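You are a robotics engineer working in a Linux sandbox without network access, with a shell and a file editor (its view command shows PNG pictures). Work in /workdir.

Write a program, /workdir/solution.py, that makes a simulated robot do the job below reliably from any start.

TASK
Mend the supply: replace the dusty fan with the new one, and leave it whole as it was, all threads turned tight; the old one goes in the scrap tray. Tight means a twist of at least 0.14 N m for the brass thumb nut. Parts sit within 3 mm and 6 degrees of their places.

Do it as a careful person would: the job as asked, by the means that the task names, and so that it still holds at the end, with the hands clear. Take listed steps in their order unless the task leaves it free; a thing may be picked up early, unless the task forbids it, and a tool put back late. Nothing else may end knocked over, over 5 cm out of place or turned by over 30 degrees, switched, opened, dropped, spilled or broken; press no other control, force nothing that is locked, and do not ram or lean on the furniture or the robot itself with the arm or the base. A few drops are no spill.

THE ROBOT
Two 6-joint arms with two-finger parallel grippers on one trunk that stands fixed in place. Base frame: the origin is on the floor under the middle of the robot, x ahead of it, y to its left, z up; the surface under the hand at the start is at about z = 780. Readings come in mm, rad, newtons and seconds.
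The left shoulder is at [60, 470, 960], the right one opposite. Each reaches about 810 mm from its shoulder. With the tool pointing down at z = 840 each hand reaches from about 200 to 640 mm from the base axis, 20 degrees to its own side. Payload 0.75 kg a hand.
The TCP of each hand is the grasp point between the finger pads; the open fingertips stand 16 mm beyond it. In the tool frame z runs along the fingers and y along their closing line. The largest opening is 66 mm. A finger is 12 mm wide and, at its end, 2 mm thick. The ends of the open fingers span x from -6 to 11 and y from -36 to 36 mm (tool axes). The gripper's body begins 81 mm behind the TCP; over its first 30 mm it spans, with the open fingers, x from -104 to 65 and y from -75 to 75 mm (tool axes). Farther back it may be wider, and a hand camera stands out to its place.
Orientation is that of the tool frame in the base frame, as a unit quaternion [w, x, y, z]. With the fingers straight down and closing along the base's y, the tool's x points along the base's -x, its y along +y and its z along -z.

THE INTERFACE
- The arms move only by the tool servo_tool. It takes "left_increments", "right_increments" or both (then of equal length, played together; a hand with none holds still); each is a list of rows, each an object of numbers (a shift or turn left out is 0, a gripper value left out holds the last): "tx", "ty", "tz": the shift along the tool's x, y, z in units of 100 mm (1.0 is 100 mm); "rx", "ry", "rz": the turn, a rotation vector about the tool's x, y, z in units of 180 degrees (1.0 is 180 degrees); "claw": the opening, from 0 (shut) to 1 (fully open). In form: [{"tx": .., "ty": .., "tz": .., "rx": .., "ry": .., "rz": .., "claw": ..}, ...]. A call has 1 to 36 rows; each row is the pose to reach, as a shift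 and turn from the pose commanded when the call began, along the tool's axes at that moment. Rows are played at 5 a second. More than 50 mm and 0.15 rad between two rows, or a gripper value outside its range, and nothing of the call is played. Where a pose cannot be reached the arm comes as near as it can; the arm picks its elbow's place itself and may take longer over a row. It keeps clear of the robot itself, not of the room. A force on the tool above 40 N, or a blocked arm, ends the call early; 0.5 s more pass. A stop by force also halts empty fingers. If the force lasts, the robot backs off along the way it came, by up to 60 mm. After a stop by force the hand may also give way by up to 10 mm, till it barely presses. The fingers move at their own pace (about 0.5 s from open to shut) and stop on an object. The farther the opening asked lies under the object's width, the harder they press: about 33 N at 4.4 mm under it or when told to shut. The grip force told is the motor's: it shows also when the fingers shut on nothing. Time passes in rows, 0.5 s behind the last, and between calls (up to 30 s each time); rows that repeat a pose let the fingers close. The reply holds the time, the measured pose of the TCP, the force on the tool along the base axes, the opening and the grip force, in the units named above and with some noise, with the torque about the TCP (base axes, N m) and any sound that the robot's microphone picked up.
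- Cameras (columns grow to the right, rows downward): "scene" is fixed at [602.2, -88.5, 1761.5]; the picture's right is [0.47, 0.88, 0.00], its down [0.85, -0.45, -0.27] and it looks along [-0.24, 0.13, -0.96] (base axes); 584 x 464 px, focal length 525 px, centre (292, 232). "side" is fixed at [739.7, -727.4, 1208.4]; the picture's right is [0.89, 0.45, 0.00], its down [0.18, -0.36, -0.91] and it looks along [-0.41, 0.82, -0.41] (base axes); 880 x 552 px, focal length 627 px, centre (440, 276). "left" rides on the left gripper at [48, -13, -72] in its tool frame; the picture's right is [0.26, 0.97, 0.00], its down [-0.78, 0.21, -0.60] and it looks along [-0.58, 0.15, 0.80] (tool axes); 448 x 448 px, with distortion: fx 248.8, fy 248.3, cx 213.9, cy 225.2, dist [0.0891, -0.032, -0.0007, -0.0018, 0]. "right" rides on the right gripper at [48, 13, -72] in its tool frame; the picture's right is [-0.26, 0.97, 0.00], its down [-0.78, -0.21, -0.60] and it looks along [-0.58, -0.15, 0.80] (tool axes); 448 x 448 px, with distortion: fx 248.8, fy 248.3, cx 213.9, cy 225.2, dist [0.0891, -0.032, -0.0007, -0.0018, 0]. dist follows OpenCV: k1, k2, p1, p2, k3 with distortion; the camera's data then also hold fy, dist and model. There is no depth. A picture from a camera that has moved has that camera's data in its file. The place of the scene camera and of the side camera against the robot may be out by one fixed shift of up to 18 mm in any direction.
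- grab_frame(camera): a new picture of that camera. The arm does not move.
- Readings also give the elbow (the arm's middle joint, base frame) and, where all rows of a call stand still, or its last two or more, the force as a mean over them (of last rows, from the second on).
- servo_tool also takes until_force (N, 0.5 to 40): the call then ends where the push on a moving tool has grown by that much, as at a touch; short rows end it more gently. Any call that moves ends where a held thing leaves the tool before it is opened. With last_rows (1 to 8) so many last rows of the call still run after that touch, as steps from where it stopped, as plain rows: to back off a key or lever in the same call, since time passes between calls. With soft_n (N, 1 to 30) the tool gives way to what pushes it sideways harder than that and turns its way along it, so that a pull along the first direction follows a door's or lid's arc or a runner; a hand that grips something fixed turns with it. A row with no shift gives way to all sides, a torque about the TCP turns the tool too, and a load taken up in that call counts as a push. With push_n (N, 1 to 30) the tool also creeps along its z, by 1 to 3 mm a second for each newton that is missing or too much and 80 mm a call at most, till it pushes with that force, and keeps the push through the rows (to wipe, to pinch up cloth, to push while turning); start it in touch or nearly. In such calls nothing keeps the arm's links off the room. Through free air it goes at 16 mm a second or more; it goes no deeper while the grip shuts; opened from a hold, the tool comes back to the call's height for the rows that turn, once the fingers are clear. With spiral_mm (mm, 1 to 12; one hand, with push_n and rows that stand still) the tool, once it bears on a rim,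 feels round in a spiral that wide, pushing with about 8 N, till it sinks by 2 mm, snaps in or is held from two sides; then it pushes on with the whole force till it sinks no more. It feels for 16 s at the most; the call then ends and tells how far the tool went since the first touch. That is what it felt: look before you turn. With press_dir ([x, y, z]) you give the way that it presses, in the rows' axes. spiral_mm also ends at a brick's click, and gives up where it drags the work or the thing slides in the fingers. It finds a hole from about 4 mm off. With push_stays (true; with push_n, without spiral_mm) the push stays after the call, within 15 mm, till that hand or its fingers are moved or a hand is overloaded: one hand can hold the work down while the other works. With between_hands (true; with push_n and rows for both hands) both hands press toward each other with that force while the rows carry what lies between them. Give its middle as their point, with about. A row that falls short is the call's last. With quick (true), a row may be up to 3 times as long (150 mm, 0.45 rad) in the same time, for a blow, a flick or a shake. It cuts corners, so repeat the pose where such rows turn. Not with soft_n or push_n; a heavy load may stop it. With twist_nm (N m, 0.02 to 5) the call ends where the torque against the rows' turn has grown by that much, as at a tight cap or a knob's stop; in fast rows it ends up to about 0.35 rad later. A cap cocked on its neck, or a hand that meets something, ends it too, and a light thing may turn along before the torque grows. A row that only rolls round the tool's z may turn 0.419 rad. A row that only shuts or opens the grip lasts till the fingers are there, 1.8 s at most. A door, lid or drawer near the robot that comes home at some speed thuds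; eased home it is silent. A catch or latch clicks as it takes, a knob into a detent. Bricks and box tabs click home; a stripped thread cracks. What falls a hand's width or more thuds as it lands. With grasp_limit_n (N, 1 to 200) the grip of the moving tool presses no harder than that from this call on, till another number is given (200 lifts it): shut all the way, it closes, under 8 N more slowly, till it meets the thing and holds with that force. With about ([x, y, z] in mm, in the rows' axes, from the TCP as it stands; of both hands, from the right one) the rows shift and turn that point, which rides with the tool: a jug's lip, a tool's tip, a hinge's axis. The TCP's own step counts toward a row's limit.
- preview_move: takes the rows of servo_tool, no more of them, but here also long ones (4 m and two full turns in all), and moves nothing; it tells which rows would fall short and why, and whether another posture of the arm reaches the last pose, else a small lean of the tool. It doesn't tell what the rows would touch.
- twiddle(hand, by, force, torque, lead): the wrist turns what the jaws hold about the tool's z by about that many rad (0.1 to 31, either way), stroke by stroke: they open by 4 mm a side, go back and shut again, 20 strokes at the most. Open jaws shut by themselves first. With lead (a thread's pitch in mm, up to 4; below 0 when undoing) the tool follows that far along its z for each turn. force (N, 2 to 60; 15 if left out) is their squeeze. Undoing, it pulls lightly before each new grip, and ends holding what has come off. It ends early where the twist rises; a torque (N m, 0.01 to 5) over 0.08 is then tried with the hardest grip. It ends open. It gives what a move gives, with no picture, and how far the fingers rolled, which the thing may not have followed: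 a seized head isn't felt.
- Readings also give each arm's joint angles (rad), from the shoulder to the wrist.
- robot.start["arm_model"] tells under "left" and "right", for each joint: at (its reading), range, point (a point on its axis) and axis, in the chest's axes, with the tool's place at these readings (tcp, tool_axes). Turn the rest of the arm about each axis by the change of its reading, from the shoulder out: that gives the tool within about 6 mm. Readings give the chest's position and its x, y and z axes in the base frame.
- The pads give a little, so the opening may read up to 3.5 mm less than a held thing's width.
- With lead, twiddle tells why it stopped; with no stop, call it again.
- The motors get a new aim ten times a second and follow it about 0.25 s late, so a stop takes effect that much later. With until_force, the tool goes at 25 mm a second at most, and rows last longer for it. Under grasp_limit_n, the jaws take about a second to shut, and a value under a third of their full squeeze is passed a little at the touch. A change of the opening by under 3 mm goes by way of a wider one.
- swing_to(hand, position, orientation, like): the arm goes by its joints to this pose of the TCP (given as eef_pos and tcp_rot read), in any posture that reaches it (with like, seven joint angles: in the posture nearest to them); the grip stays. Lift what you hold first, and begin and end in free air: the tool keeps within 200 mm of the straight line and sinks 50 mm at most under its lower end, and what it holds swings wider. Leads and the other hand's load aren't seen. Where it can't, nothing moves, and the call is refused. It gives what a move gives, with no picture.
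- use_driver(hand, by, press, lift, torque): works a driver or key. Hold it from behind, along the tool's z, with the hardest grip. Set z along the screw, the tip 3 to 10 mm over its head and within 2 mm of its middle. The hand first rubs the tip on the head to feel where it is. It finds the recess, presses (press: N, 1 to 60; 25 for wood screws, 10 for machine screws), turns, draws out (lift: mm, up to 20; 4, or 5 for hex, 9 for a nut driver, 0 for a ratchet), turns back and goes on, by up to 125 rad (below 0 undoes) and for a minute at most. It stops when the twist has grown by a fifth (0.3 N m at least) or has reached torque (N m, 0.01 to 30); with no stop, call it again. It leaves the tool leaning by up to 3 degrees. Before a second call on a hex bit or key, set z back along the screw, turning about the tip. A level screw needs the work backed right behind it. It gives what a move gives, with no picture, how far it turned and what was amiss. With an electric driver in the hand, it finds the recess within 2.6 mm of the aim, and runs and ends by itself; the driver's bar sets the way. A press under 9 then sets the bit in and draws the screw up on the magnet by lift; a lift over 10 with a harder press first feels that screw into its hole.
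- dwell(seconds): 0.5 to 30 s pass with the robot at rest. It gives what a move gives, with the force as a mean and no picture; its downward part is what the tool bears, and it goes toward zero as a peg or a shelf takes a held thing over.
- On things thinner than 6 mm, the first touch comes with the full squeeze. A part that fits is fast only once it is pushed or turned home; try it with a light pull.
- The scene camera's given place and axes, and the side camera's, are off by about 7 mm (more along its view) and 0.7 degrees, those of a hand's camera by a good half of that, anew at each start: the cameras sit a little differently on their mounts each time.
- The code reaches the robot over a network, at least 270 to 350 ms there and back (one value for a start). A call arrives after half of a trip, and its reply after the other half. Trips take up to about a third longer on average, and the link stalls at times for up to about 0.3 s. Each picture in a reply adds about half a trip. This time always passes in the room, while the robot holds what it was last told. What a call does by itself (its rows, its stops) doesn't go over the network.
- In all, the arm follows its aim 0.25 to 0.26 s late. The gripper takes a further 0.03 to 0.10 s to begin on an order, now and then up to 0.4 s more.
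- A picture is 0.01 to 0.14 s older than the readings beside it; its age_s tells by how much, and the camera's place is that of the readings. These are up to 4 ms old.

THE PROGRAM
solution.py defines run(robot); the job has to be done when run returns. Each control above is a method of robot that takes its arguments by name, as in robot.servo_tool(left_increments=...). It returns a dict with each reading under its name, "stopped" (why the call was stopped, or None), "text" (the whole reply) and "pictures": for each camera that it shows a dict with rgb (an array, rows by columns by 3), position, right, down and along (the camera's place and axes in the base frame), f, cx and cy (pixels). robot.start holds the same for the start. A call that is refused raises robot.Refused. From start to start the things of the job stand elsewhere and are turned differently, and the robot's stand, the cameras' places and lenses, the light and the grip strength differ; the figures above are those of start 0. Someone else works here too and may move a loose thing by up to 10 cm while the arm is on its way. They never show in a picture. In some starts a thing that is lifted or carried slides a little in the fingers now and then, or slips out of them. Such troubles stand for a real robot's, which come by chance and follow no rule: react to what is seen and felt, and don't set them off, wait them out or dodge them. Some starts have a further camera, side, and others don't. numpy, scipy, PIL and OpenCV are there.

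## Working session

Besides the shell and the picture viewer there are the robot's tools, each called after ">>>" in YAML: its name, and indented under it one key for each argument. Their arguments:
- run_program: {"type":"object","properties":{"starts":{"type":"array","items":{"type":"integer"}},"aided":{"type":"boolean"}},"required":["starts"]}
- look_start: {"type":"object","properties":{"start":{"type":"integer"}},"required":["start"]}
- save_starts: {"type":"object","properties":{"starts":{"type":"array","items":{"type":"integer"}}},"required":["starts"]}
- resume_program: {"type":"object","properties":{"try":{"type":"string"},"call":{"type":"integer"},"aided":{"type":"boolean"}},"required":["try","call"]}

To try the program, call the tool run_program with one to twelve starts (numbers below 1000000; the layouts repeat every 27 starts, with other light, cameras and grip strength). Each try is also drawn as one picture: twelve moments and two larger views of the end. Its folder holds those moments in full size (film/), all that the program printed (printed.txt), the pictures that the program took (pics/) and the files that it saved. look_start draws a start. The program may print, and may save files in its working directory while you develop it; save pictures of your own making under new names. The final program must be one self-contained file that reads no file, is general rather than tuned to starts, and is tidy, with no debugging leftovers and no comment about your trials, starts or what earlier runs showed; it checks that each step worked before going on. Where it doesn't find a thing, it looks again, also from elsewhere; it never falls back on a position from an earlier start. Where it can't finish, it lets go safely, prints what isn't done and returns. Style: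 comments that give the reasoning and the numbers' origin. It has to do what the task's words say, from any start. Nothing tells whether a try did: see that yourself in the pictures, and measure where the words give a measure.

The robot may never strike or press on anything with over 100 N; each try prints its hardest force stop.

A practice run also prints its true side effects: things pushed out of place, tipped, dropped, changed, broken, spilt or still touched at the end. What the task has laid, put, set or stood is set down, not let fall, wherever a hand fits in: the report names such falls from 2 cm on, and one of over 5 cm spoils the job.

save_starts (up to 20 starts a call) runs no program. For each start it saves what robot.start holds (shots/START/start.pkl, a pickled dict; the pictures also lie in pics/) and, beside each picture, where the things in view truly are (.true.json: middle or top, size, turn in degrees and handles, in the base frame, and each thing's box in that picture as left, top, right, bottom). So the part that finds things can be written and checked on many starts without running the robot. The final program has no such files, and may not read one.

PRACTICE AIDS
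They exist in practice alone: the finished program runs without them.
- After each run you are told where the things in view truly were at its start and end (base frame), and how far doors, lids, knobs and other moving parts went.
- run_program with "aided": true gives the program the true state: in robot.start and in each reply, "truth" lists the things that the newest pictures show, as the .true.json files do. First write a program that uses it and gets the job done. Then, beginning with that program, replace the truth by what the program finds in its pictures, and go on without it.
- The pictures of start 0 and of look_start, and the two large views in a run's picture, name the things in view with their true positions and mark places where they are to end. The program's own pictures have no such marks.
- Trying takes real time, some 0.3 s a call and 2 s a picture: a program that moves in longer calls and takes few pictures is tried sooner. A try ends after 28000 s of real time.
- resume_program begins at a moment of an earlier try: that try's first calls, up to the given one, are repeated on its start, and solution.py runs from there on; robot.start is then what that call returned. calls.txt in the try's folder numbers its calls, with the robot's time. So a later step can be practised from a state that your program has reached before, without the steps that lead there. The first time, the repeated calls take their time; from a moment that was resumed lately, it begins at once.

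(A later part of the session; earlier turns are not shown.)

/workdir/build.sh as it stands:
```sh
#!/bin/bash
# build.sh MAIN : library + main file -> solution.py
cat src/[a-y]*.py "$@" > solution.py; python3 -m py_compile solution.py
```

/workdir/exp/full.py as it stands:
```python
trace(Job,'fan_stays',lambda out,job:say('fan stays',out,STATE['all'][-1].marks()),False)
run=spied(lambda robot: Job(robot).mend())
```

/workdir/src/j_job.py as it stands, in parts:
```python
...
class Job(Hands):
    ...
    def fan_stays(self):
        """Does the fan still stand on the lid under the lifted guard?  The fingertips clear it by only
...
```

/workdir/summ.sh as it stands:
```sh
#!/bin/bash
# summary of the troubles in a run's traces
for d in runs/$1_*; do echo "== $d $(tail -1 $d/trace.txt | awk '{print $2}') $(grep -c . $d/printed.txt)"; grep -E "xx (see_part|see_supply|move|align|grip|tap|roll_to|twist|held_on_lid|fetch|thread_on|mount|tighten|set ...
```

```bash
cd /workdir && ls runs/041_start237; for s in 237 248 250; do echo == $s; awk '/take_off +guard/{f=1} f' runs/041_start$s/trace.txt | grep -v -E ' (move|correct|aligned)' | head -62 | cut -c1-170; done
```

```text
calls.txt
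film
film.png
log.pkl
pics
printed.txt
solution.py
trace.txt
== 237
 101  220.1  take_off  guard
 101  220.1    visit_supply  L 66.0
 105  229.0      lid 0.97 tcp [10.8  0.1 92.9] tilt 1.0 at [414.  70.] -141 err [ 1.4 -2.4 -1.2]
 105  229.0    close_in  L   
 107  231.8      lid 0.98 tcp [24.3 -0.1 58.2] tilt 0.5 at [415.  69.] -141 err [ 1.4 -2.3 -1.1]
 109  234.0      lid 0.99 tcp [24.4 -0.8 56.9] tilt 0.4 at [415.  69.] -141 err [ 1.7 -2.3 -1. ]
 111  236.3      lid 0.98 tcp [25.9  0.8 60.7] tilt 0.2 at [414.  69.] -141 err [ 1.7 -2.4 -1.1]
 113  239.3      lid 0.98 tcp [25.1  1.5 39.9] tilt 0.1 at [415.  69.] -141 err [ 1.6 -2.3 -1. ]
 115  241.6      lid 0.94 tcp [25.5 -0.  33.2] tilt 0.6 at [415.  69.] -141 err [ 1.6 -2.3 -1.1]
 116  243.8    gripped 49.2 32.8 [-0.2  0.  13.2]
 117  243.8    held 0.88 1 [-0.1  0.2 13.1] axis [0.4 0.1] gap 49.2
 117  243.8    lift_off 
 119  246.8      lid 0.98 tcp [24.5 -1.  43. ] tilt 0.3 at [415.  69.] -141 err [ 1.6 -2.4 -1.6]
 119  246.8      held 0.96 1 [-0.1  0.2 13.2] axis [0.4 0.1] gap 49.2
 119  246.8      on lid [24.28 -0.87 29.83] rot [ 0.2  0.1 -0.1] []
 121  250.1      lid 0.98 tcp [25.9 -0.8 55.7] tilt 0.6 at [415.  69.] -141 err [ 1.5 -2.4 -1.6]
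 121  250.1      held 0.97 1 [-0.1  0.2 13.1] axis [0.4 0. ] gap 49.2
 121  250.1      on lid [25.74 -0.87 42.55] rot [-0.2 -0.  -0.1] []
 122  250.1      lid 0.98 tcp [25.9 -0.7 55.9] tilt 0.7 at [415.  69.] -141 err [ 1.7 -2.4 -1.5]
 122  250.1      fan stays False {np.str_('outline'): 0.21052631578947367}
 122  250.1      lower_on 
 124  253.5        lid 0.98 tcp [25.9  0.1 47.3] tilt 0.2 at [415.  69.] -141 err [ 1.  -2.4 -1.7]
 124  253.5        held 0.98 1 [-0.2  0.2 13.2] axis [0.5 0. ] gap 49.2
 124  253.5        on lid [25.73  0.26 34.17] rot [ 0.6  0.1 -0.1] []
 126  256.5        lid 0.98 tcp [25.6 -0.  39.2] tilt 0.8 at [415.  69.] -141 err [ 2.  -2.3 -1.6]
 126  256.5        held 0.92 1 [-0.2  0.2 13.1] axis [0.4 0.1] gap 49.2
 126  256.5        on lid [25.43 -0.03 26.06] rot [-0.3 -0.  -0. ] []
 127  258.8        tap 7.0 -> 4.9
 128  260.4        tap 5.0 -> 0.0
 129  262.1        tap 5.0 -> 0.0
 130  262.1        lid 0.98 tcp [25.5  0.1 33.4] tilt 1.1 at [415.  69.] -141 err [ 1.1 -2.3 -1.5]
 130  262.1        held 0.90 1 [-0.2  0.2 13.2] axis [0.6 0.1] gap 49.2
 130  262.1        on lid [25.32 -0.02 20.22] rot [-0.5 -0.1  0.1] []
 132  266.5      xx lift_off the guard does not come off the studs by itself
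 132  266.5    xx take_off the guard does not come off the studs by itself
 132  266.5  clear_hands 
 133  268.6  visit_supply  L 66.0
 135  270.3    lid 0.96 tcp [10.3  2.6 94. ] tilt 0.5 at [414.  69.] -141 err [ 1.5 -2.7 -1.5]
 135  270.3  take_off  guard
 135  270.3    visit_supply  L 66.0
 137  272.5      lid 0.97 tcp [11.8  1.3 92.6] tilt 0.2 at [414.  69.] -141 err [ 1.5 -2.7 -1.5]
 137  272.5    close_in  L   
 139  275.3      lid 0.99 tcp [25.6  1.5 67.7] tilt 0.2 at [414.  69.] -141 err [ 0.9 -2.7 -1.6]
 141  278.4      lid 0.98 tcp [24.7  0.8 42.8] tilt 0.2 at [415.  69.] -141 err [ 1.4 -2.6 -1.4]
 143  280.6      lid 0.97 tcp [25.2 -0.7 35.1] tilt 1.1 at [415.  69.] -141 err [ 1.4 -2.6 -1.3]
 145  282.8      lid 0.97 tcp [25.3 -0.3 32.8] tilt 0.8 at [415.  69.] -141 err [ 1.6 -2.6 -1.3]
 147  285.0      lid 0.97 tcp [25.2  2.3 38.3] tilt 0.3 at [415.  69.] -141 err [ 1.6 -2.4 -1.4]
 148  287.5    gripped 48.8 33.1 [ 2.4  0.  18.3]
 149  287.5    held 0.87 1 [ 2.4  0.2 18.4] axis [-0.2  0.4] gap 48.8
 149  287.5    lift_off 
 151  290.5      lid 0.98 tcp [25.9  1.4 48.9] tilt 0.5 at [415.  69.] -141 err [ 1.6 -2.4 -1.6]
 151  290.5      held 0.95 1 [ 2.5  0.2 18.4] axis [-0.3  0.2] gap 48.8
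 151  290.5      on lid [25.67 -0.92 30.48] rot [ 0.1  0.1 -0.1] []
 153  293.7      lid 0.97 tcp [26.6  2.3 62.5] tilt 0.4 at [415.  69.] -141 err [ 1.5 -2.4 -1.6]
 153  293.7      held 0.90 1 [ 2.6  0.1 18.2] axis [-0.3  0.3] gap 48.8
 153  293.7      on lid [26.45 -0.11 44.28] rot [ 0.1 -0.2  0. ] []
 154  293.7      lid 0.97 tcp [26.6  2.5 62.7] tilt 0.4 at [415.  69.] -141 err [ 1.7 -2.4 -1.6]
 154  293.7      fan stays True {np.str_('outline'): 1.0}
 154  293.7  lay_aside  L L 
 154  293.7    set_down  L [342.7 265.9 780. ] 66.0
 158  302.6      held 0.91 1 [ 2.5  0.1 18.4] axis [0.  0.1] gap 48.8
 160  308.0      tap 7.0 -> 5.8
== 248
 137  281.0  take_off  guard
 137  281.0    visit_supply  R 66.0
 141  289.5      lid 0.98 tcp [ 9.6 -1.6 87. ] tilt 0.9 at [444. -42.] -113 err [-0.5  0.6 -1. ]
 141  289.5    close_in  R   
 143  292.3      lid 0.99 tcp [23.2  0.8 58.9] tilt 0.5 at [444. -43.] -113 err [-0.7  0.6 -1.1]
 145  294.5      lid 0.98 tcp [26.4  0.  58.6] tilt 1.4 at [444. -43.] -113 err [-0.7  0.6 -1. ]
 147  296.8      lid 0.97 tcp [27.2  0.1 65.3] tilt 1.0 at [444. -43.] -113 err [-0.7  0.6 -0.8]
 149  299.1      lid 0.98 tcp [25.1  1.3 65.6] tilt 0.4 at [444. -43.] -113 err [-0.4  0.6 -1. ]
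 151  302.1      lid 0.98 tcp [22.5  1.8 45.2] tilt 0.5 at [444. -43.] -113 err [-0.6  0.7 -0.9]
 153  304.7      lid 0.96 tcp [23.6  2.2 40.2] tilt 0.5 at [444. -43.] -113 err [-0.6  0.6 -1. ]
 155  307.2      lid 0.97 tcp [25.7  2.2 36.5] tilt 0.4 at [443. -43.] -113 err [-0.7  0.6 -0.9]
 156  309.4    gripped 48.8 33.0 [ 2.2  0.  16.5]
 157  309.4    held 0.91 1 [ 2.  -0.1 16.6] axis [ 0.2 -0.4] gap 48.8
 157  309.4    lift_off 
 159  312.6      lid 0.98 tcp [23.9  2.8 50. ] tilt 0.4 at [443. -43.] -113 err [-0.3  0.8 -0.8]
 159  312.6      held 0.90 1 [ 2.1 -0.1 16.5] axis [ 0.3 -0.6] gap 48.8
 159  312.6      on lid [24.17  0.58 33.56] rot [-0.1  0.3 -0. ] []
 161  315.5      lid 0.98 tcp [22.8  2.6 60.6] tilt 0.3 at [443. -43.] -113 err [-0.1  0.7 -0.7]
 161  315.5      held 0.85 1 [ 2.  -0.1 16.6] axis [ 0.4 -0.3] gap 48.8
 161  315.5      on lid [22.99  0.52 44.03] rot [0.2 0.  0. ] []
 162  315.5      lid 0.98 tcp [22.6  2.7 60.7] tilt 0.3 at [443. -43.] -113 err [ 0.   0.8 -0.7]
 162  315.5      fan stays True {np.str_('holes'): 0.7142857142857143, np.str_('outline'): 0.95}
 162  315.5  lay_aside  R R 
 162  315.5    set_down  R [ 373.8 -307.7  780. ] 66.0
 165  324.2      !! servo_tool ['stopped in row 6 (right hand): the held thing left the tool; the commanded pose is now the measured one']
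 165  324.2      xx set_down the guard slipped out of the right hand
 165  324.2    xx lay_aside the guard slipped out of the right hand
 165  324.2  clear_hands 
 165  324.2    put_away  R
 166  325.7      xx put_away the guard slipped out of the right hand
 167  327.1    recover  R guard [ 372.  -307.9  854.9]
 167  327.1      find  R guard [ 372.  -307.9  930. ]
 171  332.1        part guard 0.89 at [ 377.9 -303.2  781.9] -114 tilt 3 tcp [  6.2 -10.3 150.6] err [ 0.   0.8 -0.7] []
 171  332.1  visit_supply  R 66.0
 173  336.8    lid 0.96 tcp [10.2  0.4 91.2] tilt 0.4 at [442. -44.] -113 err [-1.2  0.7 -0.4]
 173  336.8  scrap_old_fan 
 173  336.8    take_off  dusty fan
 173  336.8      visit_supply  R 66.0
 175  339.1        lid 0.97 tcp [12.3 -1.2 83.3] tilt 0.9 at [443. -44.] -113 err [-1.3  0.6 -0.3]
 175  339.1      close_in  R   
 177  342.2        lid 0.92 tcp [25.8 -0.1 46.9] tilt 0.5 at [443. -44.] -113 err [-0.9  0.4 -0.4]
 179  345.2        lid 0.87 tcp [25.5  2.3 22.3] tilt 0.4 at [443. -44.] -113 err [-0.6  0.4 -0.3]
 181  349.1        lid 0.88 tcp [26.9  0.1 15.9] tilt 1.4 at [443. -45.] -113 err [-0.9  0.4 -0.4]
 183  353.6        lid 0.88 tcp [26.1 -1.3 17.2] tilt 1.0 at [443. -44.] -113 err [-1.   0.4 -0.2]
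 185  358.0        lid 0.87 tcp [24.3 -0.1 21. ] tilt 0.2 at [443. -44.] -113 err [-0.9  0.4 -0.4]
 186  362.0      gripped 48.8 33.2 [-0. -0. 21.]
 187  362.0      held 0.83 1 [-0.4 -0.2 21.5] axis [0.3 0.7] gap 48.8
 187  362.0      lift_off 
 189  365.5        lid 0.98 tcp [24.7  0.2 35.8] tilt 1.4 at [443. -43.] -113 err [-0.2  0.6 -0.7]
 189  365.5        held 0.86 1 [-0.4 -0.3 21.5] axis [0.3 0.8] gap 48.8
 189  365.5        on lid [24.51  0.38 14.29] rot [-0.2  0.5  0.4] []
 191  369.0        lid 0.98 tcp [25.5  0.1 51.7] tilt 1.2 at [443. -43.] -113 err [-0.1  0.7 -0.6]
 191  369.0        held 0.85 1 [-0.4 -0.2 21.5] axis [0.3 0.6] gap 48.8
 191  369.0        on lid [25.28  0.38 30.24] rot [-0.1  0.5  0.1] []
 193  372.1        lid 0.96 tcp [25.   1.6 68.3] tilt 1.0 at [443. -43.] -113 err [-0.2  0.8 -0.7]
 193  372.1        held 0.87 1 [-0.4 -0.2 21.4] axis [0.3 0.6] gap 48.8
 193  372.1        on lid [24.84  2.03 46.87] rot [0.4 0.5 0.1] []
 193  372.1    lay_in_tray  R
 193  372.1      find  R scrap tray [ 491.6 -220.3  900.4]
 198  382.1        part scrap tray 1.00 at [ 490.  -217.6  780. ] 70 tilt 0 tcp [ -4.   -2.  124.6] err [ 0.1  0.3 -1. ] []
 198  382.1      find  R scrap tray [ 490.2 -217.6  900.4]
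 202  388.2        part scrap tray 0.97 at [ 489.7 -217.9  780. ] 70 tilt 0 tcp [  0.5   0.8 120.2] err [-1.3  0.  -1.1] []
== 250
 125  257.8  take_off  guard
 125  257.8    visit_supply  L 66.0
 129  266.1      lid 0.96 tcp [10.8 -2.4 90.6] tilt 0.9 at [414. 116.] -96 err [-1.2  0.5 -5.6]
 129  266.1    close_in  L   
 131  269.0      lid 0.96 tcp [24.9  0.1 64.8] tilt 0.3 at [414. 117.] -96 err [-1.1  0.6 -5.6]
 133  271.9      lid 0.95 tcp [24.7  1.  40.3] tilt 0.2 at [414. 117.] -96 err [-1.4  0.6 -5.5]
 135  274.0      lid 0.95 tcp [24.1  0.4 35.5] tilt 0.3 at [414. 117.] -96 err [-1.   0.6 -5.6]
 137  276.1      lid 0.96 tcp [25.2  2.  36.6] tilt 0.4 at [414. 117.] -96 err [-0.9  0.6 -5.6]
 138  278.2    gripped 48.8 33.2 [ 2.1  0.  16.6]
 139  278.2    held 0.92 1 [ 2.1  0.1 16.4] axis [-0.4  0.1] gap 48.8
 139  278.2    lift_off 
 141  281.1      lid 0.98 tcp [25.1  1.9 45.6] tilt 0.4 at [414. 117.] -96 err [-1.   0.8 -5.5]
 141  281.1      held 0.96 1 [ 2.1  0.1 16.4] axis [-0.2  0.1] gap 48.8
 141  281.1      on lid [24.88 -0.16 29.15] rot [0.1 0.1 0. ] []
 143  284.3      lid 0.98 tcp [23.1  0.4 57.4] tilt 0.2 at [414. 117.] -96 err [-1.1  0.5 -5.5]
 143  284.3      held 0.87 1 [ 2.2  0.1 16.3] axis [-0.2 -0.2] gap 48.8
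 143  284.3      on lid [22.92 -1.84 41.06] rot [-0.4  0.3  0. ] []
 144  284.3      lid 0.98 tcp [23.1  0.4 57.5] tilt 0.2 at [414. 117.] -96 err [-1.   0.6 -5.6]
 144  284.3      fan stays True {np.str_('outline'): 1.0}
 144  284.3  lay_aside  L L 
 144  284.3    set_down  L [543.  218.3 780. ] 66.0
 147  292.6      !! servo_tool ['stopped in row 9 (left hand): the held thing left the tool; the commanded pose is now the measured one']
 147  292.6      xx set_down the guard slipped out of the left hand
 147  292.6    xx lay_aside the guard slipped out of the left hand
 147  292.6  clear_hands 
 147  292.6    put_away  L
 148  294.0      xx put_away the guard slipped out of the left hand
 149  295.8    recover  L guard [543.3 219.4 823.9]
 149  295.8      find  L guard [543.3 219.4 930. ]
 153  301.4        part guard 0.89 at [543.1 206.1 783.1] -93 tilt 4 tcp [ -6.8  -8.5 144.6] err [-1.   0.6 -5.6] []
 153  301.4  visit_supply  L 66.0
 155  305.9    lid 0.95 tcp [10.4 -2.8 90.9] tilt 0.5 at [414. 115.] -96 err [-1.1  0.  -5.9]
 155  305.9  scrap_old_fan 
 155  305.9    take_off  dusty fan
 155  305.9      visit_supply  L 66.0
 157  308.1        lid 0.96 tcp [10.7 -0.8 94.1] tilt 0.3 at [414. 115.] -96 err [-1.1  0.1 -5.9]
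 157  308.1      close_in  L   
 159  311.2        lid 0.95 tcp [27.6  0.2 47.5] tilt 0.2 at [414. 116.] -95 err [-0.8  0.3 -6. ]
 161  313.4        lid 0.94 tcp [26.4  0.8 47.7] tilt 0.2 at [414. 116.] -96 err [-1.   0.2 -6. ]
 163  316.3        lid 0.85 tcp [24.9  1.1 24.5] tilt 0.2 at [414. 116.] -95 err [-1.4  0.3 -5.8]
 165  320.2        lid 0.87 tcp [24.2  1.3 21.3] tilt 0.2 at [414. 116.] -95 err [-1.3  0.4 -5.9]
 166  324.3      gripped 48.8 33.3 [ 1.3 -0.  21.3]
 167  324.3      held 0.86 1 [ 1.3 -0.1 21. ] axis [-0.   0.8] gap 48.8
 167  324.3      lift_off 
 169  327.6        lid 0.98 tcp [24.8  0.7 34.1] tilt 1.4 at [414. 117.] -95 err [-1.1  0.6 -5.7]
 169  327.6        held 0.79 45 [ 1.3 -0.  21. ] axis [-0.1  0.6] gap 48.8
 169  327.6        on lid [24.33 -0.8  13.07] rot [-0.5  0.8 -0. ] []
 171  331.7        lid 0.98 tcp [24.8  1.1 47.8] tilt 1.1 at [414. 117.] -96 err [-1.1  0.6 -5.7]
 171  331.7        held 0.76 45 [ 1.4 -0.1 20.9] axis [-0.1  0.8] gap 48.8
 171  331.7        on lid [24.46 -0.42 26.92] rot [-0.3  0.3 -0. ] []
 173  336.1        lid 0.98 tcp [23.3  1.1 61.9] tilt 1.2 at [414. 117.] -96 err [-1.1  0.7 -5.5]
 173  336.1        held 0.78 45 [ 1.4 -0.1 20.9] axis [0.  0.7] gap 48.8
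 173  336.1        on lid [22.96 -0.43 40.96] rot [-0.3  0.4  0.2] []
 173  336.1    lay_in_tray  L
 173  336.1    lay_aside  L R
 173  336.1      set_down  L [323.  -21.7 780. ] 66.0
 177  344.7        held 0.79 45 [ 1.3  0.  21. ] axis [-0.   0.6] gap 48.8
 179  350.8        tap 7.0 -> 1.7
 180  352.4        tap 7.0 -> 2.4
 181  354.0        tap 7.0 -> 0.5
 182  355.6        tap 7.0 -> 2.0
 183  357.3        tap 7.0 -> -0.1
```

```bash
cd /workdir && ./build.sh exp/spy.py exp/full.py
```

```text
(no output)
```

>>> run_program:
  starts: [251,252,253,254,255,256,257,258,259,260,261,262]

```text
start 251: the program ran to its end; ended at 1038 s after 569 calls; force stops 0; side effects: none; picture: runs/042_start251/film.png
truly, at the start (base frame, mm): power supply middle [476.0, -70.0, 822.0], turned -112.0 degrees; new fan middle [541.0, 159.0, 790.0], turned -41.0 degrees; fan guard middle [467.0, -93.0, 853.0], turned -112.0 degrees; brass thumb nut middle [456.0, -67.0, 864.0], turned -112.0 degrees; brass thumb nut middle [478.0, -119.0, 864.0], turned -112.0 degrees; dusty fan middle [467.0, -93.0, 840.0], turned -112.0 degrees; scrap top [504.0, -255.0, 784.0], turned -73.0 degrees; scrap tray middle [504.0, -255.0, 794.0], turned -73.0 degrees
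truly, at the end (base frame, mm): power supply middle [471.0, -74.0, 822.0], turned -107.0 degrees; new fan middle [463.0, -98.0, 840.0], turned -106.0 degrees; fan guard middle [464.0, -97.0, 853.0], turned -107.0 degrees; brass thumb nut middle [451.0, -73.0, 864.0], turned 11.0 degrees; brass thumb nut middle [477.0, -122.0, 864.0], turned 118.0 degrees; dusty fan middle [499.0, -251.0, 794.0], turned -163.0 degrees; scrap top [504.0, -255.0, 784.0], turned -73.0 degrees; scrap tray middle [504.0, -255.0, 794.0], turned -73.0 degrees
truly, parts that move: test key slides from 0 (shut) to 2 (open) mm: -0 at the start, -0 to -0 on the way, -0 at the end
Trouble at 'mount the new fan': the right hand does not settle in its place.
The supply is mended.

start 252: the program ran to its end; ended at 939 s after 501 calls; force stops 0; side effects: none; picture: runs/042_start252/film.png
truly, at the start (base frame, mm): power supply middle [422.0, 132.0, 822.0], turned -102.0 degrees; new fan middle [536.0, -27.0, 790.0], turned -114.0 degrees; fan guard middle [416.0, 107.0, 853.0], turned -102.0 degrees; brass thumb nut middle [401.0, 131.0, 864.0], turned -102.0 degrees; brass thumb nut middle [432.0, 83.0, 864.0], turned -102.0 degrees; dusty fan middle [416.0, 107.0, 840.0], turned -102.0 degrees; scrap top [405.0, -165.0, 784.0], turned -57.0 degrees; scrap tray middle [405.0, -165.0, 794.0], turned -57.0 degrees
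truly, at the end (base frame, mm): power supply middle [411.0, 132.0, 822.0], turned -110.0 degrees; new fan middle [402.0, 108.0, 840.0], turned -110.0 degrees; fan guard middle [402.0, 109.0, 853.0], turned -111.0 degrees; brass thumb nut middle [390.0, 134.0, 864.0], turned 26.0 degrees; brass thumb nut middle [414.0, 83.0, 864.0], turned -77.0 degrees; dusty fan middle [405.0, -166.0, 794.0], turned 123.0 degrees; scrap top [405.0, -165.0, 784.0], turned -57.0 degrees; scrap tray middle [405.0, -165.0, 794.0], turned -57.0 degrees
The supply is mended.

start 253: the program ran to its end; ended at 2073 s after 1142 calls; force stops 0; side effects: none; picture: runs/042_start253/film.png
truly, at the start (base frame, mm): power supply middle [349.0, -3.0, 822.0], turned -119.0 degrees; new fan middle [474.0, 136.0, 790.0], turned -46.0 degrees; fan guard middle [337.0, -25.0, 853.0], turned -119.0 degrees; brass thumb nut middle [329.0, 2.0, 864.0], turned -119.0 degrees; brass thumb nut middle [345.0, -52.0, 864.0], turned -119.0 degrees; dusty fan middle [337.0, -25.0, 840.0], turned -119.0 degrees; scrap top [375.0, -220.0, 784.0], turned -96.0 degrees; scrap tray middle [375.0, -220.0, 794.0], turned -96.0 degrees
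truly, at the end (base frame, mm): power supply middle [348.0, -5.0, 822.0], turned -119.0 degrees; new fan middle [288.0, 109.0, 790.0], turned -47.0 degrees; fan guard middle [426.0, -79.0, 783.0], turned -118.0 degrees; brass thumb nut middle [487.0, -119.0, 787.0], turned 0.0 degrees; brass thumb nut middle [277.0, -131.0, 787.0], turned -43.0 degrees; dusty fan middle [375.0, -220.0, 794.0], turned 84.0 degrees; scrap top [375.0, -220.0, 784.0], turned -96.0 degrees; scrap tray middle [375.0, -220.0, 794.0], turned -96.0 degrees
truly, parts that move: test key slides from 0 (shut) to 2 (open) mm: -0 at the start, -0 to -0 on the way, -0 at the end
Trouble at 'mount the new fan': the new fan cannot be brought to the supply.
Trouble at 'mount the new fan': the new fan cannot be brought to the supply.
Trouble at 'mount the new fan': the new fan cannot be brought to the supply.
Trouble at 'mount the new fan': the new fan cannot be brought to the supply.
Trouble at 'mount the new fan': the new fan cannot be brought to the supply.
Trouble at 'mount the new fan': the new fan cannot be brought to the supply.
Trouble at 'mount the new fan': the new fan cannot be brought to the supply.
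Not done: mount the new fan, mount the guard, put on the near nut, put on the far nut, tighten the far nut, tighten the near nut.

start 254: the program ran to its end; ended at 991 s after 543 calls; force stops 0; side effects: none; picture: runs/042_start254/film.png
truly, at the start (base frame, mm): power supply middle [396.0, -65.0, 822.0], turned -63.0 degrees; new fan middle [527.0, 63.0, 790.0], turned 103.0 degrees; fan guard middle [408.0, -87.0, 853.0], turned -63.0 degrees; brass thumb nut middle [381.0, -78.0, 864.0], turned -63.0 degrees; brass thumb nut middle [434.0, -96.0, 864.0], turned -63.0 degrees; dusty fan middle [408.0, -87.0, 840.0], turned -63.0 degrees; scrap top [376.0, -247.0, 784.0], turned -89.0 degrees; scrap tray middle [376.0, -247.0, 794.0], turned -89.0 degrees
truly, at the end (base frame, mm): power supply middle [392.0, -71.0, 822.0], turned -65.0 degrees; new fan middle [402.0, -95.0, 840.0], turned -65.0 degrees; fan guard middle [402.0, -95.0, 853.0], turned -65.0 degrees; brass thumb nut middle [376.0, -84.0, 864.0], turned 146.0 degrees; brass thumb nut middle [429.0, -104.0, 864.0], turned 69.0 degrees; dusty fan middle [374.0, -247.0, 794.0], turned 91.0 degrees; scrap top [376.0, -247.0, 784.0], turned -89.0 degrees; scrap tray middle [376.0, -247.0, 794.0], turned -89.0 degrees
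The supply is mended.

start 255: the program ran to its end; ended at 914 s after 491 calls; force stops 0; side effects: none; picture: runs/042_start255/film.png
truly, at the start (base frame, mm): power supply middle [437.0, 83.0, 822.0], turned -133.0 degrees; new fan middle [353.0, -91.0, 790.0], turned -50.0 degrees; fan guard middle [420.0, 65.0, 853.0], turned -133.0 degrees; brass thumb nut middle [419.0, 93.0, 864.0], turned -133.0 degrees; brass thumb nut middle [422.0, 36.0, 864.0], turned -133.0 degrees; dusty fan middle [420.0, 65.0, 840.0], turned -133.0 degrees; scrap top [425.0, -257.0, 784.0], turned -65.0 degrees; scrap tray middle [425.0, -257.0, 794.0], turned -65.0 degrees
truly, at the end (base frame, mm): power supply middle [433.0, 81.0, 822.0], turned -137.0 degrees; new fan middle [415.0, 64.0, 840.0], turned -137.0 degrees; fan guard middle [414.0, 64.0, 853.0], turned -137.0 degrees; brass thumb nut middle [416.0, 93.0, 864.0], turned 98.0 degrees; brass thumb nut middle [414.0, 36.0, 864.0], turned 3.0 degrees; dusty fan middle [422.0, -256.0, 794.0], turned 115.0 degrees; scrap top [425.0, -257.0, 784.0], turned -65.0 degrees; scrap tray middle [425.0, -257.0, 794.0], turned -65.0 degrees
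The supply is mended.

start 256: the program ran to its end; ended at 967 s after 514 calls; force stops 0; side effects: none; picture: runs/042_start256/film.png
truly, at the start (base frame, mm): power supply middle [329.0, -46.0, 822.0], turned -119.0 degrees; new fan middle [520.0, 168.0, 790.0], turned -30.0 degrees; fan guard middle [317.0, -68.0, 853.0], turned -119.0 degrees; brass thumb nut middle [309.0, -41.0, 864.0], turned -119.0 degrees; brass thumb nut middle [324.0, -95.0, 864.0], turned -119.0 degrees; dusty fan middle [317.0, -68.0, 840.0], turned -119.0 degrees; scrap top [516.0, -75.0, 784.0], turned -48.0 degrees; scrap tray middle [516.0, -75.0, 794.0], turned -48.0 degrees
truly, at the end (base frame, mm): power supply middle [325.0, -50.0, 822.0], turned -118.0 degrees; new fan middle [313.0, -72.0, 840.0], turned -118.0 degrees; fan guard middle [312.0, -72.0, 853.0], turned -118.0 degrees; brass thumb nut middle [305.0, -45.0, 864.0], turned 18.0 degrees; brass thumb nut middle [321.0, -100.0, 864.0], turned 14.0 degrees; dusty fan middle [512.0, -77.0, 794.0], turned -47.0 degrees; scrap top [516.0, -75.0, 784.0], turned -48.0 degrees
truly, parts that move: test key slides from 0 (shut) to 2 (open) mm: -0 at the start, -0 to -0 on the way, -0 at the end
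The supply is mended.

start 257: the program ran to its end; ended at 993 s after 549 calls; force stops 0; side effects: none; picture: runs/042_start257/film.png
truly, at the start (base frame, mm): power supply middle [421.0, -10.0, 822.0], turned -66.0 degrees; new fan middle [440.0, 197.0, 790.0], turned 109.0 degrees; fan guard middle [431.0, -33.0, 853.0], turned -66.0 degrees; brass thumb nut middle [405.0, -23.0, 864.0], turned -66.0 degrees; brass thumb nut middle [458.0, -43.0, 864.0], turned -66.0 degrees; dusty fan middle [431.0, -33.0, 840.0], turned -66.0 degrees; scrap top [390.0, -239.0, 784.0], turned -127.0 degrees; scrap tray middle [390.0, -239.0, 794.0], turned -127.0 degrees
truly, at the end (base frame, mm): power supply middle [413.0, -19.0, 822.0], turned -65.0 degrees; new fan middle [423.0, -42.0, 840.0], turned -65.0 degrees; fan guard middle [423.0, -42.0, 853.0], turned -65.0 degrees; brass thumb nut middle [397.0, -32.0, 864.0], turned 169.0 degrees; brass thumb nut middle [450.0, -51.0, 864.0], turned 38.0 degrees; dusty fan middle [389.0, -240.0, 794.0], turned 52.0 degrees; scrap top [391.0, -238.0, 784.0], turned -127.0 degrees; scrap tray middle [391.0, -238.0, 794.0], turned -127.0 degrees
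truly, parts that move: test key slides from 0 (shut) to 2 (open) mm: -0 at the start, -0 to -0 on the way, -0 at the end
The supply is mended.

start 258: the program ran to its end; ended at 1034 s after 560 calls; force stops 0; side effects: none; picture: runs/042_start258/film.png
truly, at the start (base frame, mm): power supply middle [382.0, -55.0, 822.0], turned -14.0 degrees; new fan middle [327.0, 103.0, 790.0], turned 166.0 degrees; fan guard middle [406.0, -61.0, 853.0], turned -14.0 degrees; brass thumb nut middle [382.0, -76.0, 864.0], turned -14.0 degrees; brass thumb nut middle [431.0, -46.0, 864.0], turned -14.0 degrees; dusty fan middle [406.0, -61.0, 840.0], turned -14.0 degrees; scrap top [355.0, -258.0, 784.0], turned -105.0 degrees; scrap tray middle [355.0, -258.0, 794.0], turned -105.0 degrees
truly, at the end (base frame, mm): power supply middle [383.0, -58.0, 822.0], turned -15.0 degrees; new fan middle [406.0, -64.0, 840.0], turned -16.0 degrees; fan guard middle [408.0, -64.0, 853.0], turned -15.0 degrees; brass thumb nut middle [382.0, -78.0, 864.0], turned -87.0 degrees; brass thumb nut middle [431.0, -50.0, 864.0], turned 119.0 degrees; dusty fan middle [354.0, -257.0, 794.0], turned 75.0 degrees; scrap top [355.0, -258.0, 784.0], turned -105.0 degrees; scrap tray middle [355.0, -258.0, 794.0], turned -105.0 degrees
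The supply is mended.

start 259: the program ran to its end; ended at 916 s after 497 calls; force stops 0; side effects: none; picture: runs/042_start259/film.png
truly, at the start (base frame, mm): power supply middle [441.0, 69.0, 822.0], turned -171.0 degrees; new fan middle [557.0, -38.0, 790.0], turned -12.0 degrees; fan guard middle [416.0, 64.0, 853.0], turned -171.0 degrees; brass thumb nut middle [432.0, 87.0, 864.0], turned -171.0 degrees; brass thumb nut middle [400.0, 41.0, 864.0], turned -171.0 degrees; dusty fan middle [416.0, 64.0, 840.0], turned -171.0 degrees; scrap top [494.0, -187.0, 784.0], turned 34.0 degrees; scrap tray middle [494.0, -187.0, 794.0], turned 34.0 degrees
truly, at the end (base frame, mm): power supply middle [432.0, 76.0, 822.0], turned -175.0 degrees; new fan middle [406.0, 75.0, 840.0], turned -175.0 degrees; fan guard middle [406.0, 75.0, 853.0], turned -175.0 degrees; brass thumb nut middle [425.0, 96.0, 864.0], turned -61.0 degrees; brass thumb nut middle [389.0, 52.0, 864.0], turned -42.0 degrees; dusty fan middle [494.0, -189.0, 794.0], turned 33.0 degrees; scrap top [494.0, -187.0, 784.0], turned 34.0 degrees; scrap tray middle [494.0, -187.0, 794.0], turned 34.0 degrees
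truly, parts that move: test key slides from 0 (shut) to 2 (open) mm: -0 at the start, -0 to -0 on the way, -0 at the end; node 4 power button slides from 0 (shut) to 1 (open) mm: -0 at the start, -0 to -0 on the way, -0 at the end
Trouble at 'take off the guard': the guard slipped out of the left hand.
The supply is mended.

start 260: the program ran to its end; ended at 938 s after 498 calls; force stops 0; side effects: none; picture: runs/042_start260/film.png
truly, at the start (base frame, mm): power supply middle [498.0, -120.0, 822.0], turned -137.0 degrees; new fan middle [498.0, 56.0, 790.0], turned -30.0 degrees; fan guard middle [479.0, -137.0, 853.0], turned -137.0 degrees; brass thumb nut middle [480.0, -109.0, 864.0], turned -137.0 degrees; brass thumb nut middle [479.0, -166.0, 864.0], turned -137.0 degrees; dusty fan middle [479.0, -137.0, 840.0], turned -137.0 degrees; scrap top [429.0, -316.0, 784.0], turned -95.0 degrees; scrap tray middle [429.0, -316.0, 794.0], turned -95.0 degrees
truly, at the end (base frame, mm): power supply middle [495.0, -122.0, 822.0], turned -137.0 degrees; new fan middle [478.0, -139.0, 840.0], turned -137.0 degrees; fan guard middle [477.0, -139.0, 853.0], turned -136.0 degrees; brass thumb nut middle [478.0, -111.0, 864.0], turned -9.0 degrees; brass thumb nut middle [476.0, -167.0, 864.0], turned 94.0 degrees; dusty fan middle [428.0, -317.0, 794.0], turned 85.0 degrees; scrap top [429.0, -316.0, 784.0], turned -95.0 degrees; scrap tray middle [429.0, -316.0, 794.0], turned -95.0 degrees
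truly, parts that move: test key slides from 0 (shut) to 2 (open) mm: -0 at the start, -0 to -0 on the way, -0 at the end
The supply is mended.

start 261: the program ran to its end; ended at 1028 s after 603 calls; force stops 0; side effects: none; picture: runs/042_start261/film.png
truly, at the start (base frame, mm): power supply middle [377.0, -158.0, 822.0], turned -21.0 degrees; new fan middle [516.0, -30.0, 790.0], turned -113.0 degrees; fan guard middle [401.0, -167.0, 853.0], turned -21.0 degrees; brass thumb nut middle [375.0, -178.0, 864.0], turned -21.0 degrees; brass thumb nut middle [427.0, -156.0, 864.0], turned -21.0 degrees; dusty fan middle [401.0, -167.0, 840.0], turned -21.0 degrees; scrap top [393.0, -346.0, 784.0], turned -61.0 degrees; scrap tray middle [393.0, -346.0, 794.0], turned -61.0 degrees
truly, at the end (base frame, mm): power supply middle [375.0, -167.0, 822.0], turned -29.0 degrees; new fan middle [396.0, -178.0, 840.0], turned -28.0 degrees; fan guard middle [396.0, -178.0, 853.0], turned -28.0 degrees; brass thumb nut middle [369.0, -187.0, 864.0], turned 108.0 degrees; brass thumb nut middle [424.0, -171.0, 864.0], turned -178.0 degrees; dusty fan middle [394.0, -346.0, 794.0], turned -151.0 degrees; scrap top [393.0, -346.0, 784.0], turned -61.0 degrees; scrap tray middle [393.0, -346.0, 794.0], turned -61.0 degrees
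truly, parts that move: test key slides from 0 (shut) to 2 (open) mm: -0 at the start, -0 to -0 on the way, -0 at the end
Trouble at 'put on the far nut': the thumb nut is not to be seen.
The supply is mended.

start 262: the program ran to its end; ended at 1074 s after 560 calls; force stops 0; side effects: none; picture: runs/042_start262/film.png
truly, at the start (base frame, mm): power supply middle [440.0, -107.0, 822.0], turned -56.0 degrees; new fan middle [477.0, 167.0, 790.0], turned -139.0 degrees; fan guard middle [454.0, -127.0, 853.0], turned -56.0 degrees; brass thumb nut middle [426.0, -122.0, 864.0], turned -56.0 degrees; brass thumb nut middle [482.0, -133.0, 864.0], turned -56.0 degrees; dusty fan middle [454.0, -127.0, 840.0], turned -56.0 degrees; scrap top [646.0, -79.0, 784.0], turned 49.0 degrees; scrap tray middle [646.0, -79.0, 794.0], turned 49.0 degrees
truly, at the end (base frame, mm): power supply middle [436.0, -114.0, 822.0], turned -60.0 degrees; new fan middle [448.0, -134.0, 840.0], turned -61.0 degrees; fan guard middle [448.0, -136.0, 853.0], turned -61.0 degrees; brass thumb nut middle [421.0, -128.0, 864.0], turned 69.0 degrees; brass thumb nut middle [475.0, -143.0, 864.0], turned -146.0 degrees; dusty fan middle [633.0, -73.0, 794.0], turned 48.0 degrees; scrap top [643.0, -78.0, 784.0], turned 47.0 degrees
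truly, parts that move: test key slides from 0 (shut) to 2 (open) mm: -0 at the start, -0 to -0 on the way, -0 at the end
The supply is mended.
```

```bash
cd /workdir; ./summ.sh 042 | cut -c1-200 | head -40; awk '/ mount +new fan/{f=1} f' runs/042_start253/trace.txt | grep -v -E ' (correct|aligned|tap)' | head -130 | cut -c1-190
```

```text
== runs/042_start251 1037.7 2
 256 464.9 xx align the right hand does not settle in its place
 256 464.9 xx fetch the right hand does not settle in its place
 256 464.9 xx mount the right hand does not settle in its place
== runs/042_start252 939.1 1
== runs/042_start253 2072.6 8
 313 579.4 xx mount the new fan cannot be brought to the supply
 451 827.6 xx mount the new fan cannot be brought to the supply
 588 1074.2 xx mount the new fan cannot be brought to the supply
 726 1321.5 xx mount the new fan cannot be brought to the supply
 864 1568.2 xx mount the new fan cannot be brought to the supply
1002 1816.9 xx mount the new fan cannot be brought to the supply
== runs/042_start254 991.2 1
== runs/042_start255 913.9 1
== runs/042_start256 967.0 1
== runs/042_start257 992.4 1
== runs/042_start258 1034.2 1
== runs/042_start259 915.4 2
 112 244.9 xx move the guard slipped out of the left hand
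 112 244.9 xx set_down the guard slipped out of the left hand
== runs/042_start260 937.5 1
== runs/042_start261 1027.8 2
 470 775.0 xx see_part the thumb nut is not to be seen
 470 775.0 xx align the thumb nut is not to be seen
 470 775.0 xx fetch the thumb nut is not to be seen
== runs/042_start262 1073.9 1
 171  333.4  mount  new fan
 171  333.4    make_ready  new fan  8.0 
 171  333.4      fetch  new fan 
 171  333.4        find  L new fan [473.3 133.9 915. ]
 172  336.0          move r [ 376. -221.  920.] miss [-1.1 -0.4  0.4  0.1  0.  -0.1] slack 169 lead [-28  -1]
 174  341.8          move r [ 320. -447. 1010.] miss [-0.3 -0.2  6.  -0.  -0.8  0. ] slack 238 lead [-18   7]
 175  345.8          move l [473. 134. 920.] miss [ 0.1 -1.1  0.7 -0.   0.4  0. ] slack 48 lead [-35  -5]
 176  347.4          move l [473. 134. 915.] miss [ 1.1 -0.6  0.2  0.  -0.4 -0.2] slack 51 lead [-34  -4]
 177  347.4          label [0.04 0.36 0.09 0.92]
 177  347.4          part new fan 1.00 at [475.1 138.1 780. ] -47 tilt 0 tcp [  3.   -3.8 133.4] err [-1.8  0.7 -0.6] []
 179  353.0        move l [476. 137. 920.] miss [ 0.   0.8 -3.5  0.1  0.5 -0.3] slack 47 lead [-37  -8]
 180  355.2        move l [476. 137. 865.] miss [ 0.5 -0.5 -0.1  0.  -0.1 -0.3] slack 60 lead [-38  -8]
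 181  355.2        label [0.97 0.04 0.4  0.07]
 181  355.2        part new fan 0.97 at [474.7 138.1 780. ] -47 tilt 0 tcp [ 2.   0.4 85.2] err [-1.5  0.6 -0.2] []
 181  355.2        close_in  L   
 182  358.4          move l [475. 137. 828.] miss [ 0.1  0.1 -0.5 -0.   0.   0.2] slack 69 lead [-38  -9]
 183  358.4          label [0.95 0.05 0.4  0.06]
 183  358.4          part new fan 0.96 at [475.1 138.3 780. ] -47 tilt 0 tcp [ 0.8 -0.3 47.8] err [-1.2  0.6 -0.3] []
 184  361.3          move l [476. 138. 804.] miss [-0.3  0.4  0.1  0.1 -0.1 -0.1] slack 71 lead [-38  -9]
 185  361.3          label [0.96 0.05 0.37 0.06]
 185  361.3          part new fan 0.95 at [475.1 138.6 780. ] -47 tilt 0 tcp [ 0.8 -0.1 24.2] err [-1.1  0.7 -0.2] []
 187  363.5          label [0.95 0.05 0.37 0.05]
 187  363.5          part new fan 0.93 at [474.9 138.2 780. ] -47 tilt 0 tcp [ 2.4 -0.1 23.2] err [-1.3  0.6 -0.3] []
 189  365.6          label [0.96 0.05 0.39 0.05]
 189  365.6          part new fan 0.98 at [474.8 138.2 780. ] -47 tilt 0 tcp [ 0.7 -0.2 20.9] err [-1.1  0.7 -0.2] []
 190  368.0        gripped 48.7 33.4 [ 0.7 -0.  20.9]
 191  370.8        move l [475. 138. 846.] miss [-0.9  0.1 -2.9  0.4  0.1 -0.1] slack 67 lead [-36  -6]
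 191  370.8      lay_aside  L R 
 191  370.8        set_down  L [290.1 110.7 780. ] 66.0
 192  373.7          move l [474. 138. 920.] miss [ 0.4  0.5 -0.6  0.   0.   0. ] slack 50 lead [-37  -6]
 193  376.5          move l [291. 110. 920.] miss [-2.2 -0.7  1.3 -0.2 -0.1 -0. ] slack 150 lead [-35  -4]
 194  379.1          move l [291. 110. 846.] miss [ 0.8  0.4 -0.  -0.   0.   0.1] slack 170 lead [-35  -5]
 195  379.1          held 0.93 1 [ 0.7  0.  21. ] axis [-0.1  0.1] gap 48.7
 196  382.6          move l [290. 110. 808.] miss [ 1.5  0.2  1.5 -0.1 -0.   0.2] slack 175 lead [-35  -5]
 202  393.0          move l [289. 112. 840.] miss [ 0.1 -0.7  1.8 -0.3 -0.2 -0. ] slack 170 lead [-32  -3]
 203  393.0          label [0.96 0.04 0.4  0.08]
 203  393.0          part new fan 0.95 at [288.  112.7 780. ] -47 tilt 0 tcp [ 1.5 -0.1 62.3] err [-1.   0.4 -0. ] []
 203  393.0      fetch  new fan 
 203  393.0        find  L new fan [288.7 112.  915. ]
 204  396.9          move l [289. 112. 920.] miss [ 0.5 -0.4  0.9 -0.3 -0.1  0.1] slack 149 lead [-32  -2]
 205  398.6          move l [289. 112. 920.] miss [ 1.5  0.  -0.1 -0.  -0.  -0.1] slack 151 lead [-31  -2]
 206  400.2          move l [289. 112. 915.] miss [ 0.8  0.8 -1.7  0.4  0.3  0.4] slack 153 lead [-34  -5]
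 207  400.2          label [0.91 0.04 0.39 0.08]
 207  400.2          part new fan 0.97 at [280.3 118.4 780. ] -47 tilt 0 tcp [ 10.3   2.9 134.3] err [-0.  -1.   4.2] []
 208  402.8        move l [281. 118. 920.] miss [-0.7 -0.6  0.7 -0.1 -0.1 -0. ] slack 175 lead [-33  -4]
 209  405.1        move l [281. 118. 865.] miss [ 1.  -0.5  0.4  0.2  0.2 -0.1] slack 190 lead [-33  -4]
 210  405.1        label [0.94 0.05 0.41 0.08]
 210  405.1        part new fan 0.90 at [287.2 113.3 780. ] -47 tilt 0 tcp [-6.4 -1.2 84.7] err [-0.7  0.2  0.2] []
 210  405.1        close_in  L   
 211  408.3          move l [288. 113. 828.] miss [ 0.2 -1.2  0.5  0.2 -0.3 -0.2] slack 176 lead [-32  -3]
 212  408.3          label [0.94 0.04 0.39 0.06]
 212  408.3          part new fan 0.94 at [288.1 112.9 780. ] -47 tilt 0 tcp [ 1.2 -1.1 48.3] err [-0.9  0.4 -0.1] []
 213  411.5          move l [289. 112. 804.] miss [ 1.7 -1.2  0.9 -0.3  0.  -0.1] slack 177 lead [-32  -3]
 214  411.5          label [0.96 0.04 0.39 0.06]
 214  411.5          part new fan 0.95 at [288.3 112.8 780. ] -47 tilt 0 tcp [ 2.8  0.3 24.4] err [-1.4  0.5 -0.2] []
 216  413.6          label [0.96 0.05 0.36 0.06]
 216  413.6          part new fan 0.93 at [288.1 113.  780. ] -47 tilt 0 tcp [ 0.3  0.9 18.2] err [-1.   0.5 -0.3] []
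 218  415.8          label [0.96 0.05 0.39 0.05]
 218  415.8          part new fan 0.96 at [288.2 113.1 780. ] -47 tilt 0 tcp [ 0.2 -0.9 18.7] err [-1.   0.6 -0.3] []
 219  417.9        gripped 48.7 32.8 [ 0.1  0.  18.7]
 220  420.8        move l [288. 113. 844.] miss [ 0.3 -0.7  1.7 -0.2 -0.2 -0.1] slack 172 lead [-34  -6]
 220  420.8      lay_aside  L R 
 220  420.8        set_down  L [290.1 110.7 780. ] 66.0
 221  423.6          move l [288. 112. 920.] miss [-0.1 -0.3  1.6 -0.3 -0.  -0.3] slack 151 lead [-32  -4]
 222  425.3          move l [290. 111. 920.] miss [-0.1  0.8  0.1  0.1 -0.2  0.2] slack 149 lead [-32  -4]
 223  427.9          move l [290. 111. 844.] miss [ 0.5 -0.   0.4  0.1  0.2  0.1] slack 168 lead [-32  -4]
 224  427.9          held 0.92 1 [ 0.   0.  18.6] axis [ 0.2 -0. ] gap 48.7
 225  431.4          move l [290. 111. 806.] miss [ 0.   0.2 -1.4 -0.  -0.1  0.1] slack 175 lead [-32  -4]
 230  440.1          move l [289. 112. 838.] miss [ 0.2  0.2  0.4 -0.3 -0.  -0. ] slack 170 lead [-31  -3]
 231  440.1          label [0.96 0.05 0.41 0.06]
 231  440.1          part new fan 0.95 at [288.6 112.  780. ] -47 tilt 0 tcp [ 0.1  0.3 58.2] err [-1.1  0.6 -0.1] []
 231  440.1      fetch  new fan 
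 231  440.1        find  L new fan [289.3 111.3 915. ]
 232  443.8          move l [289. 112. 920.] miss [ 2.   1.   0.3 -0.  -0.4  0.3] slack 148 lead [-30  -3]
 233  445.4          move l [289. 111. 920.] miss [ 0.1 -0.2  0.  -0.2 -0.  -0.2] slack 151 lead [-31  -3]
 234  447.0          move l [289. 111. 915.] miss [ 0.5  0.4  0.7  0.  -0.1  0.2] slack 152 lead [-30  -2]
 235  447.0          label [0.92 0.04 0.41 0.07]
 235  447.0          part new fan 0.96 at [280.7 117.7 780. ] -47 tilt 0 tcp [ 10.5   2.6 136.6] err [-0.2 -0.9  4.5] []
 236  449.7        move l [281. 117. 920.] miss [-0.4  1.   0.1  0.1  0.1  0.1] slack 175 lead [-30  -2]
 237  451.9        move l [281. 117. 865.] miss [ 0.1  0.3  0.5 -0.2 -0.2 -0. ] slack 192 lead [-29  -1]
 238  451.9        label [0.93 0.04 0.41 0.06]
 238  451.9        part new fan 0.89 at [288.2 112.5 780. ] -47 tilt 0 tcp [-8.1 -1.7 85.1] err [-0.6  0.1  0.2] []
 238  451.9        close_in  L   
 239  455.2          move l [289. 112. 828.] miss [ 0.6 -0.4 -0.1  0.1  0.2  0.1] slack 175 lead [-30  -2]
 240  455.2          label [0.94 0.04 0.41 0.06]
 240  455.2          part new fan 0.95 at [288.7 111.9 780. ] -47 tilt 0 tcp [ 1.   0.1 47.3] err [-1.2  0.5 -0.3] []
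 241  458.2          move l [289. 111. 804.] miss [ 0.6 -0.  -1.8  0.   0.1  0.2] slack 176 lead [-31  -4]
 242  458.2          label [0.96 0.05 0.38 0.05]
 242  458.2          part new fan 0.93 at [288.8 112.2 780. ] -47 tilt 0 tcp [ 1.5  0.2 22.5] err [-0.9  0.6 -0.3] []
 244  460.3          label [0.96 0.05 0.37 0.05]
 244  460.3          part new fan 0.92 at [288.3 111.8 780. ] -47 tilt 0 tcp [-0.4  1.  18.3] err [-1.1  0.6 -0.3] []
 246  462.5          label [0.96 0.05 0.37 0.05]
 246  462.5          part new fan 0.94 at [288.8 112.3 780. ] -47 tilt 0 tcp [ 1.1  0.6 18.9] err [-1.   0.4 -0.2] []
 247  464.4        gripped 48.7 33.0 [ 1.  -0.  18.9]
 248  467.4        move l [289. 111. 844.] miss [-0.1 -0.5  1.7 -0.  -0.1 -0.2] slack 170 lead [-33  -6]
 248  467.4      lay_aside  L R 
 248  467.4        set_down  L [290.1 110.7 780. ] 66.0
 249  470.2          move l [289. 111. 920.] miss [-0.3  0.5  2.2 -0.2 -0.1  0.2] slack 149 lead [-30  -3]
 250  471.9          move l [291. 110. 920.] miss [-0.7 -0.1 -1.6  0.2  0.   0.2] slack 148 lead [-32  -6]
 251  474.5          move l [291. 110. 844.] miss [ 0.4 -1.  -0.4  0.1  0.1  0. ] slack 167 lead [-32  -7]
 252  474.5          held 0.94 1 [ 1.   0.1 18.6] axis [ 0.2 -0.1] gap 48.7
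 253  478.1          move l [291. 110. 806.] miss [ 0.6 -0.5  1.6  0.  -0.   0.1] slack 173 lead [-32  -7]
 258  487.0          move l [290. 112. 838.] miss [ 0.4  0.   0.9 -0.3 -0.  -0.1] slack 169 lead [-32  -6]
 259  487.0          label [0.96 0.04 0.39 0.07]
 259  487.0          part new fan 0.96 at [289.1 112.8 780. ] -47 tilt 0 tcp [ 1.2  0.2 58.8] err [-1.3  0.6 -0.1] []
 259  487.0      fetch  new fan 
 259  487.0        find  L new fan [289.8 112.1 915. ]
 260  490.7          move l [290. 112. 920.] miss [ 0.1 -0.6 -0.  -0.2 -0.2 -0.2] slack 148 lead [-31  -6]
 261  492.3          move l [290. 112. 920.] miss [ 0.1 -0.4  0.7 -0.1 -0.   0.1] slack 151 lead [-30  -5]
 262  493.9          move l [290. 112. 915.] miss [-1.1  0.3  0.1  0.   0.2  0.1] slack 153 lead [-29  -4]
 263  493.9          label [0.91 0.05 0.39 0.08]
 263  493.9          part new fan 0.96 at [280.9 118.7 780. ] -47 tilt 0 tcp [ 10.    1.5 136.5] err [ 0.1 -1.   4.5] []
 264  496.5        move l [282. 118. 920.] miss [-1.3 -0.4  0.2 -0.   0.   0.1] slack 175 lead [-29  -4]
 265  498.9        move l [282. 118. 865.] miss [-0.1  0.5 -1.4  0.1 -0.   0.1] slack 193 lead [-30  -5]
 266  498.9        label [0.94 0.04 0.4  0.06]
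 266  498.9        part new fan 0.91 at [288.8 113.4 780. ] -47 tilt 0 tcp [-8.7 -1.9 82.5] err [-1.   0.4  0.1] []
 266  498.9        close_in  L   
 267  502.2          move l [289. 113. 828.] miss [-0.7 -0.6 -0.1  0.1 -0.  -0.4] slack 175 lead [-30  -5]
 268  502.2          label [0.94 0.05 0.39 0.07]
 268  502.2          part new fan 0.93 at [289.2 113.  780. ] -47 tilt 0 tcp [ 0.4 -0.9 47.8] err [-1.1  0.5 -0.2] []
 269  505.2          move l [290. 112. 804.] miss [ 0.   0.8  1.5 -0.2 -0.2  0.2] slack 179 lead [-28  -3]
 270  505.2          label [0.96 0.05 0.39 0.06]
 270  505.2          part new fan 0.91 at [289.1 112.8 780. ] -47 tilt 0 tcp [ 0.4  0.7 25.5] err [-1.1  0.5 -0.2] []
 272  507.2          label [0.95 0.05 0.39 0.05]
 272  507.2          part new fan 0.95 at [289.5 113.3 780. ] -47 tilt 0 tcp [ 1.2 -0.6 21.7] err [-1.   0.4 -0.3] []
 274  509.4          label [0.96 0.05 0.36 0.05]
 274  509.4          part new fan 0.93 at [289.3 113.  780. ] -47 tilt 0 tcp [ 1.4 -0.2 20.6] err [-1.   0.5 -0.2] []
 275  511.8        gripped 48.7 33.0 [ 1.5  0.  20.6]
 276  514.6        move l [291. 111. 846.] miss [-0.1  0.8 -2.1  0.1  0.3 -0. ] slack 172 lead [-30  -4]
 276  514.6      lay_aside  L R 
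```

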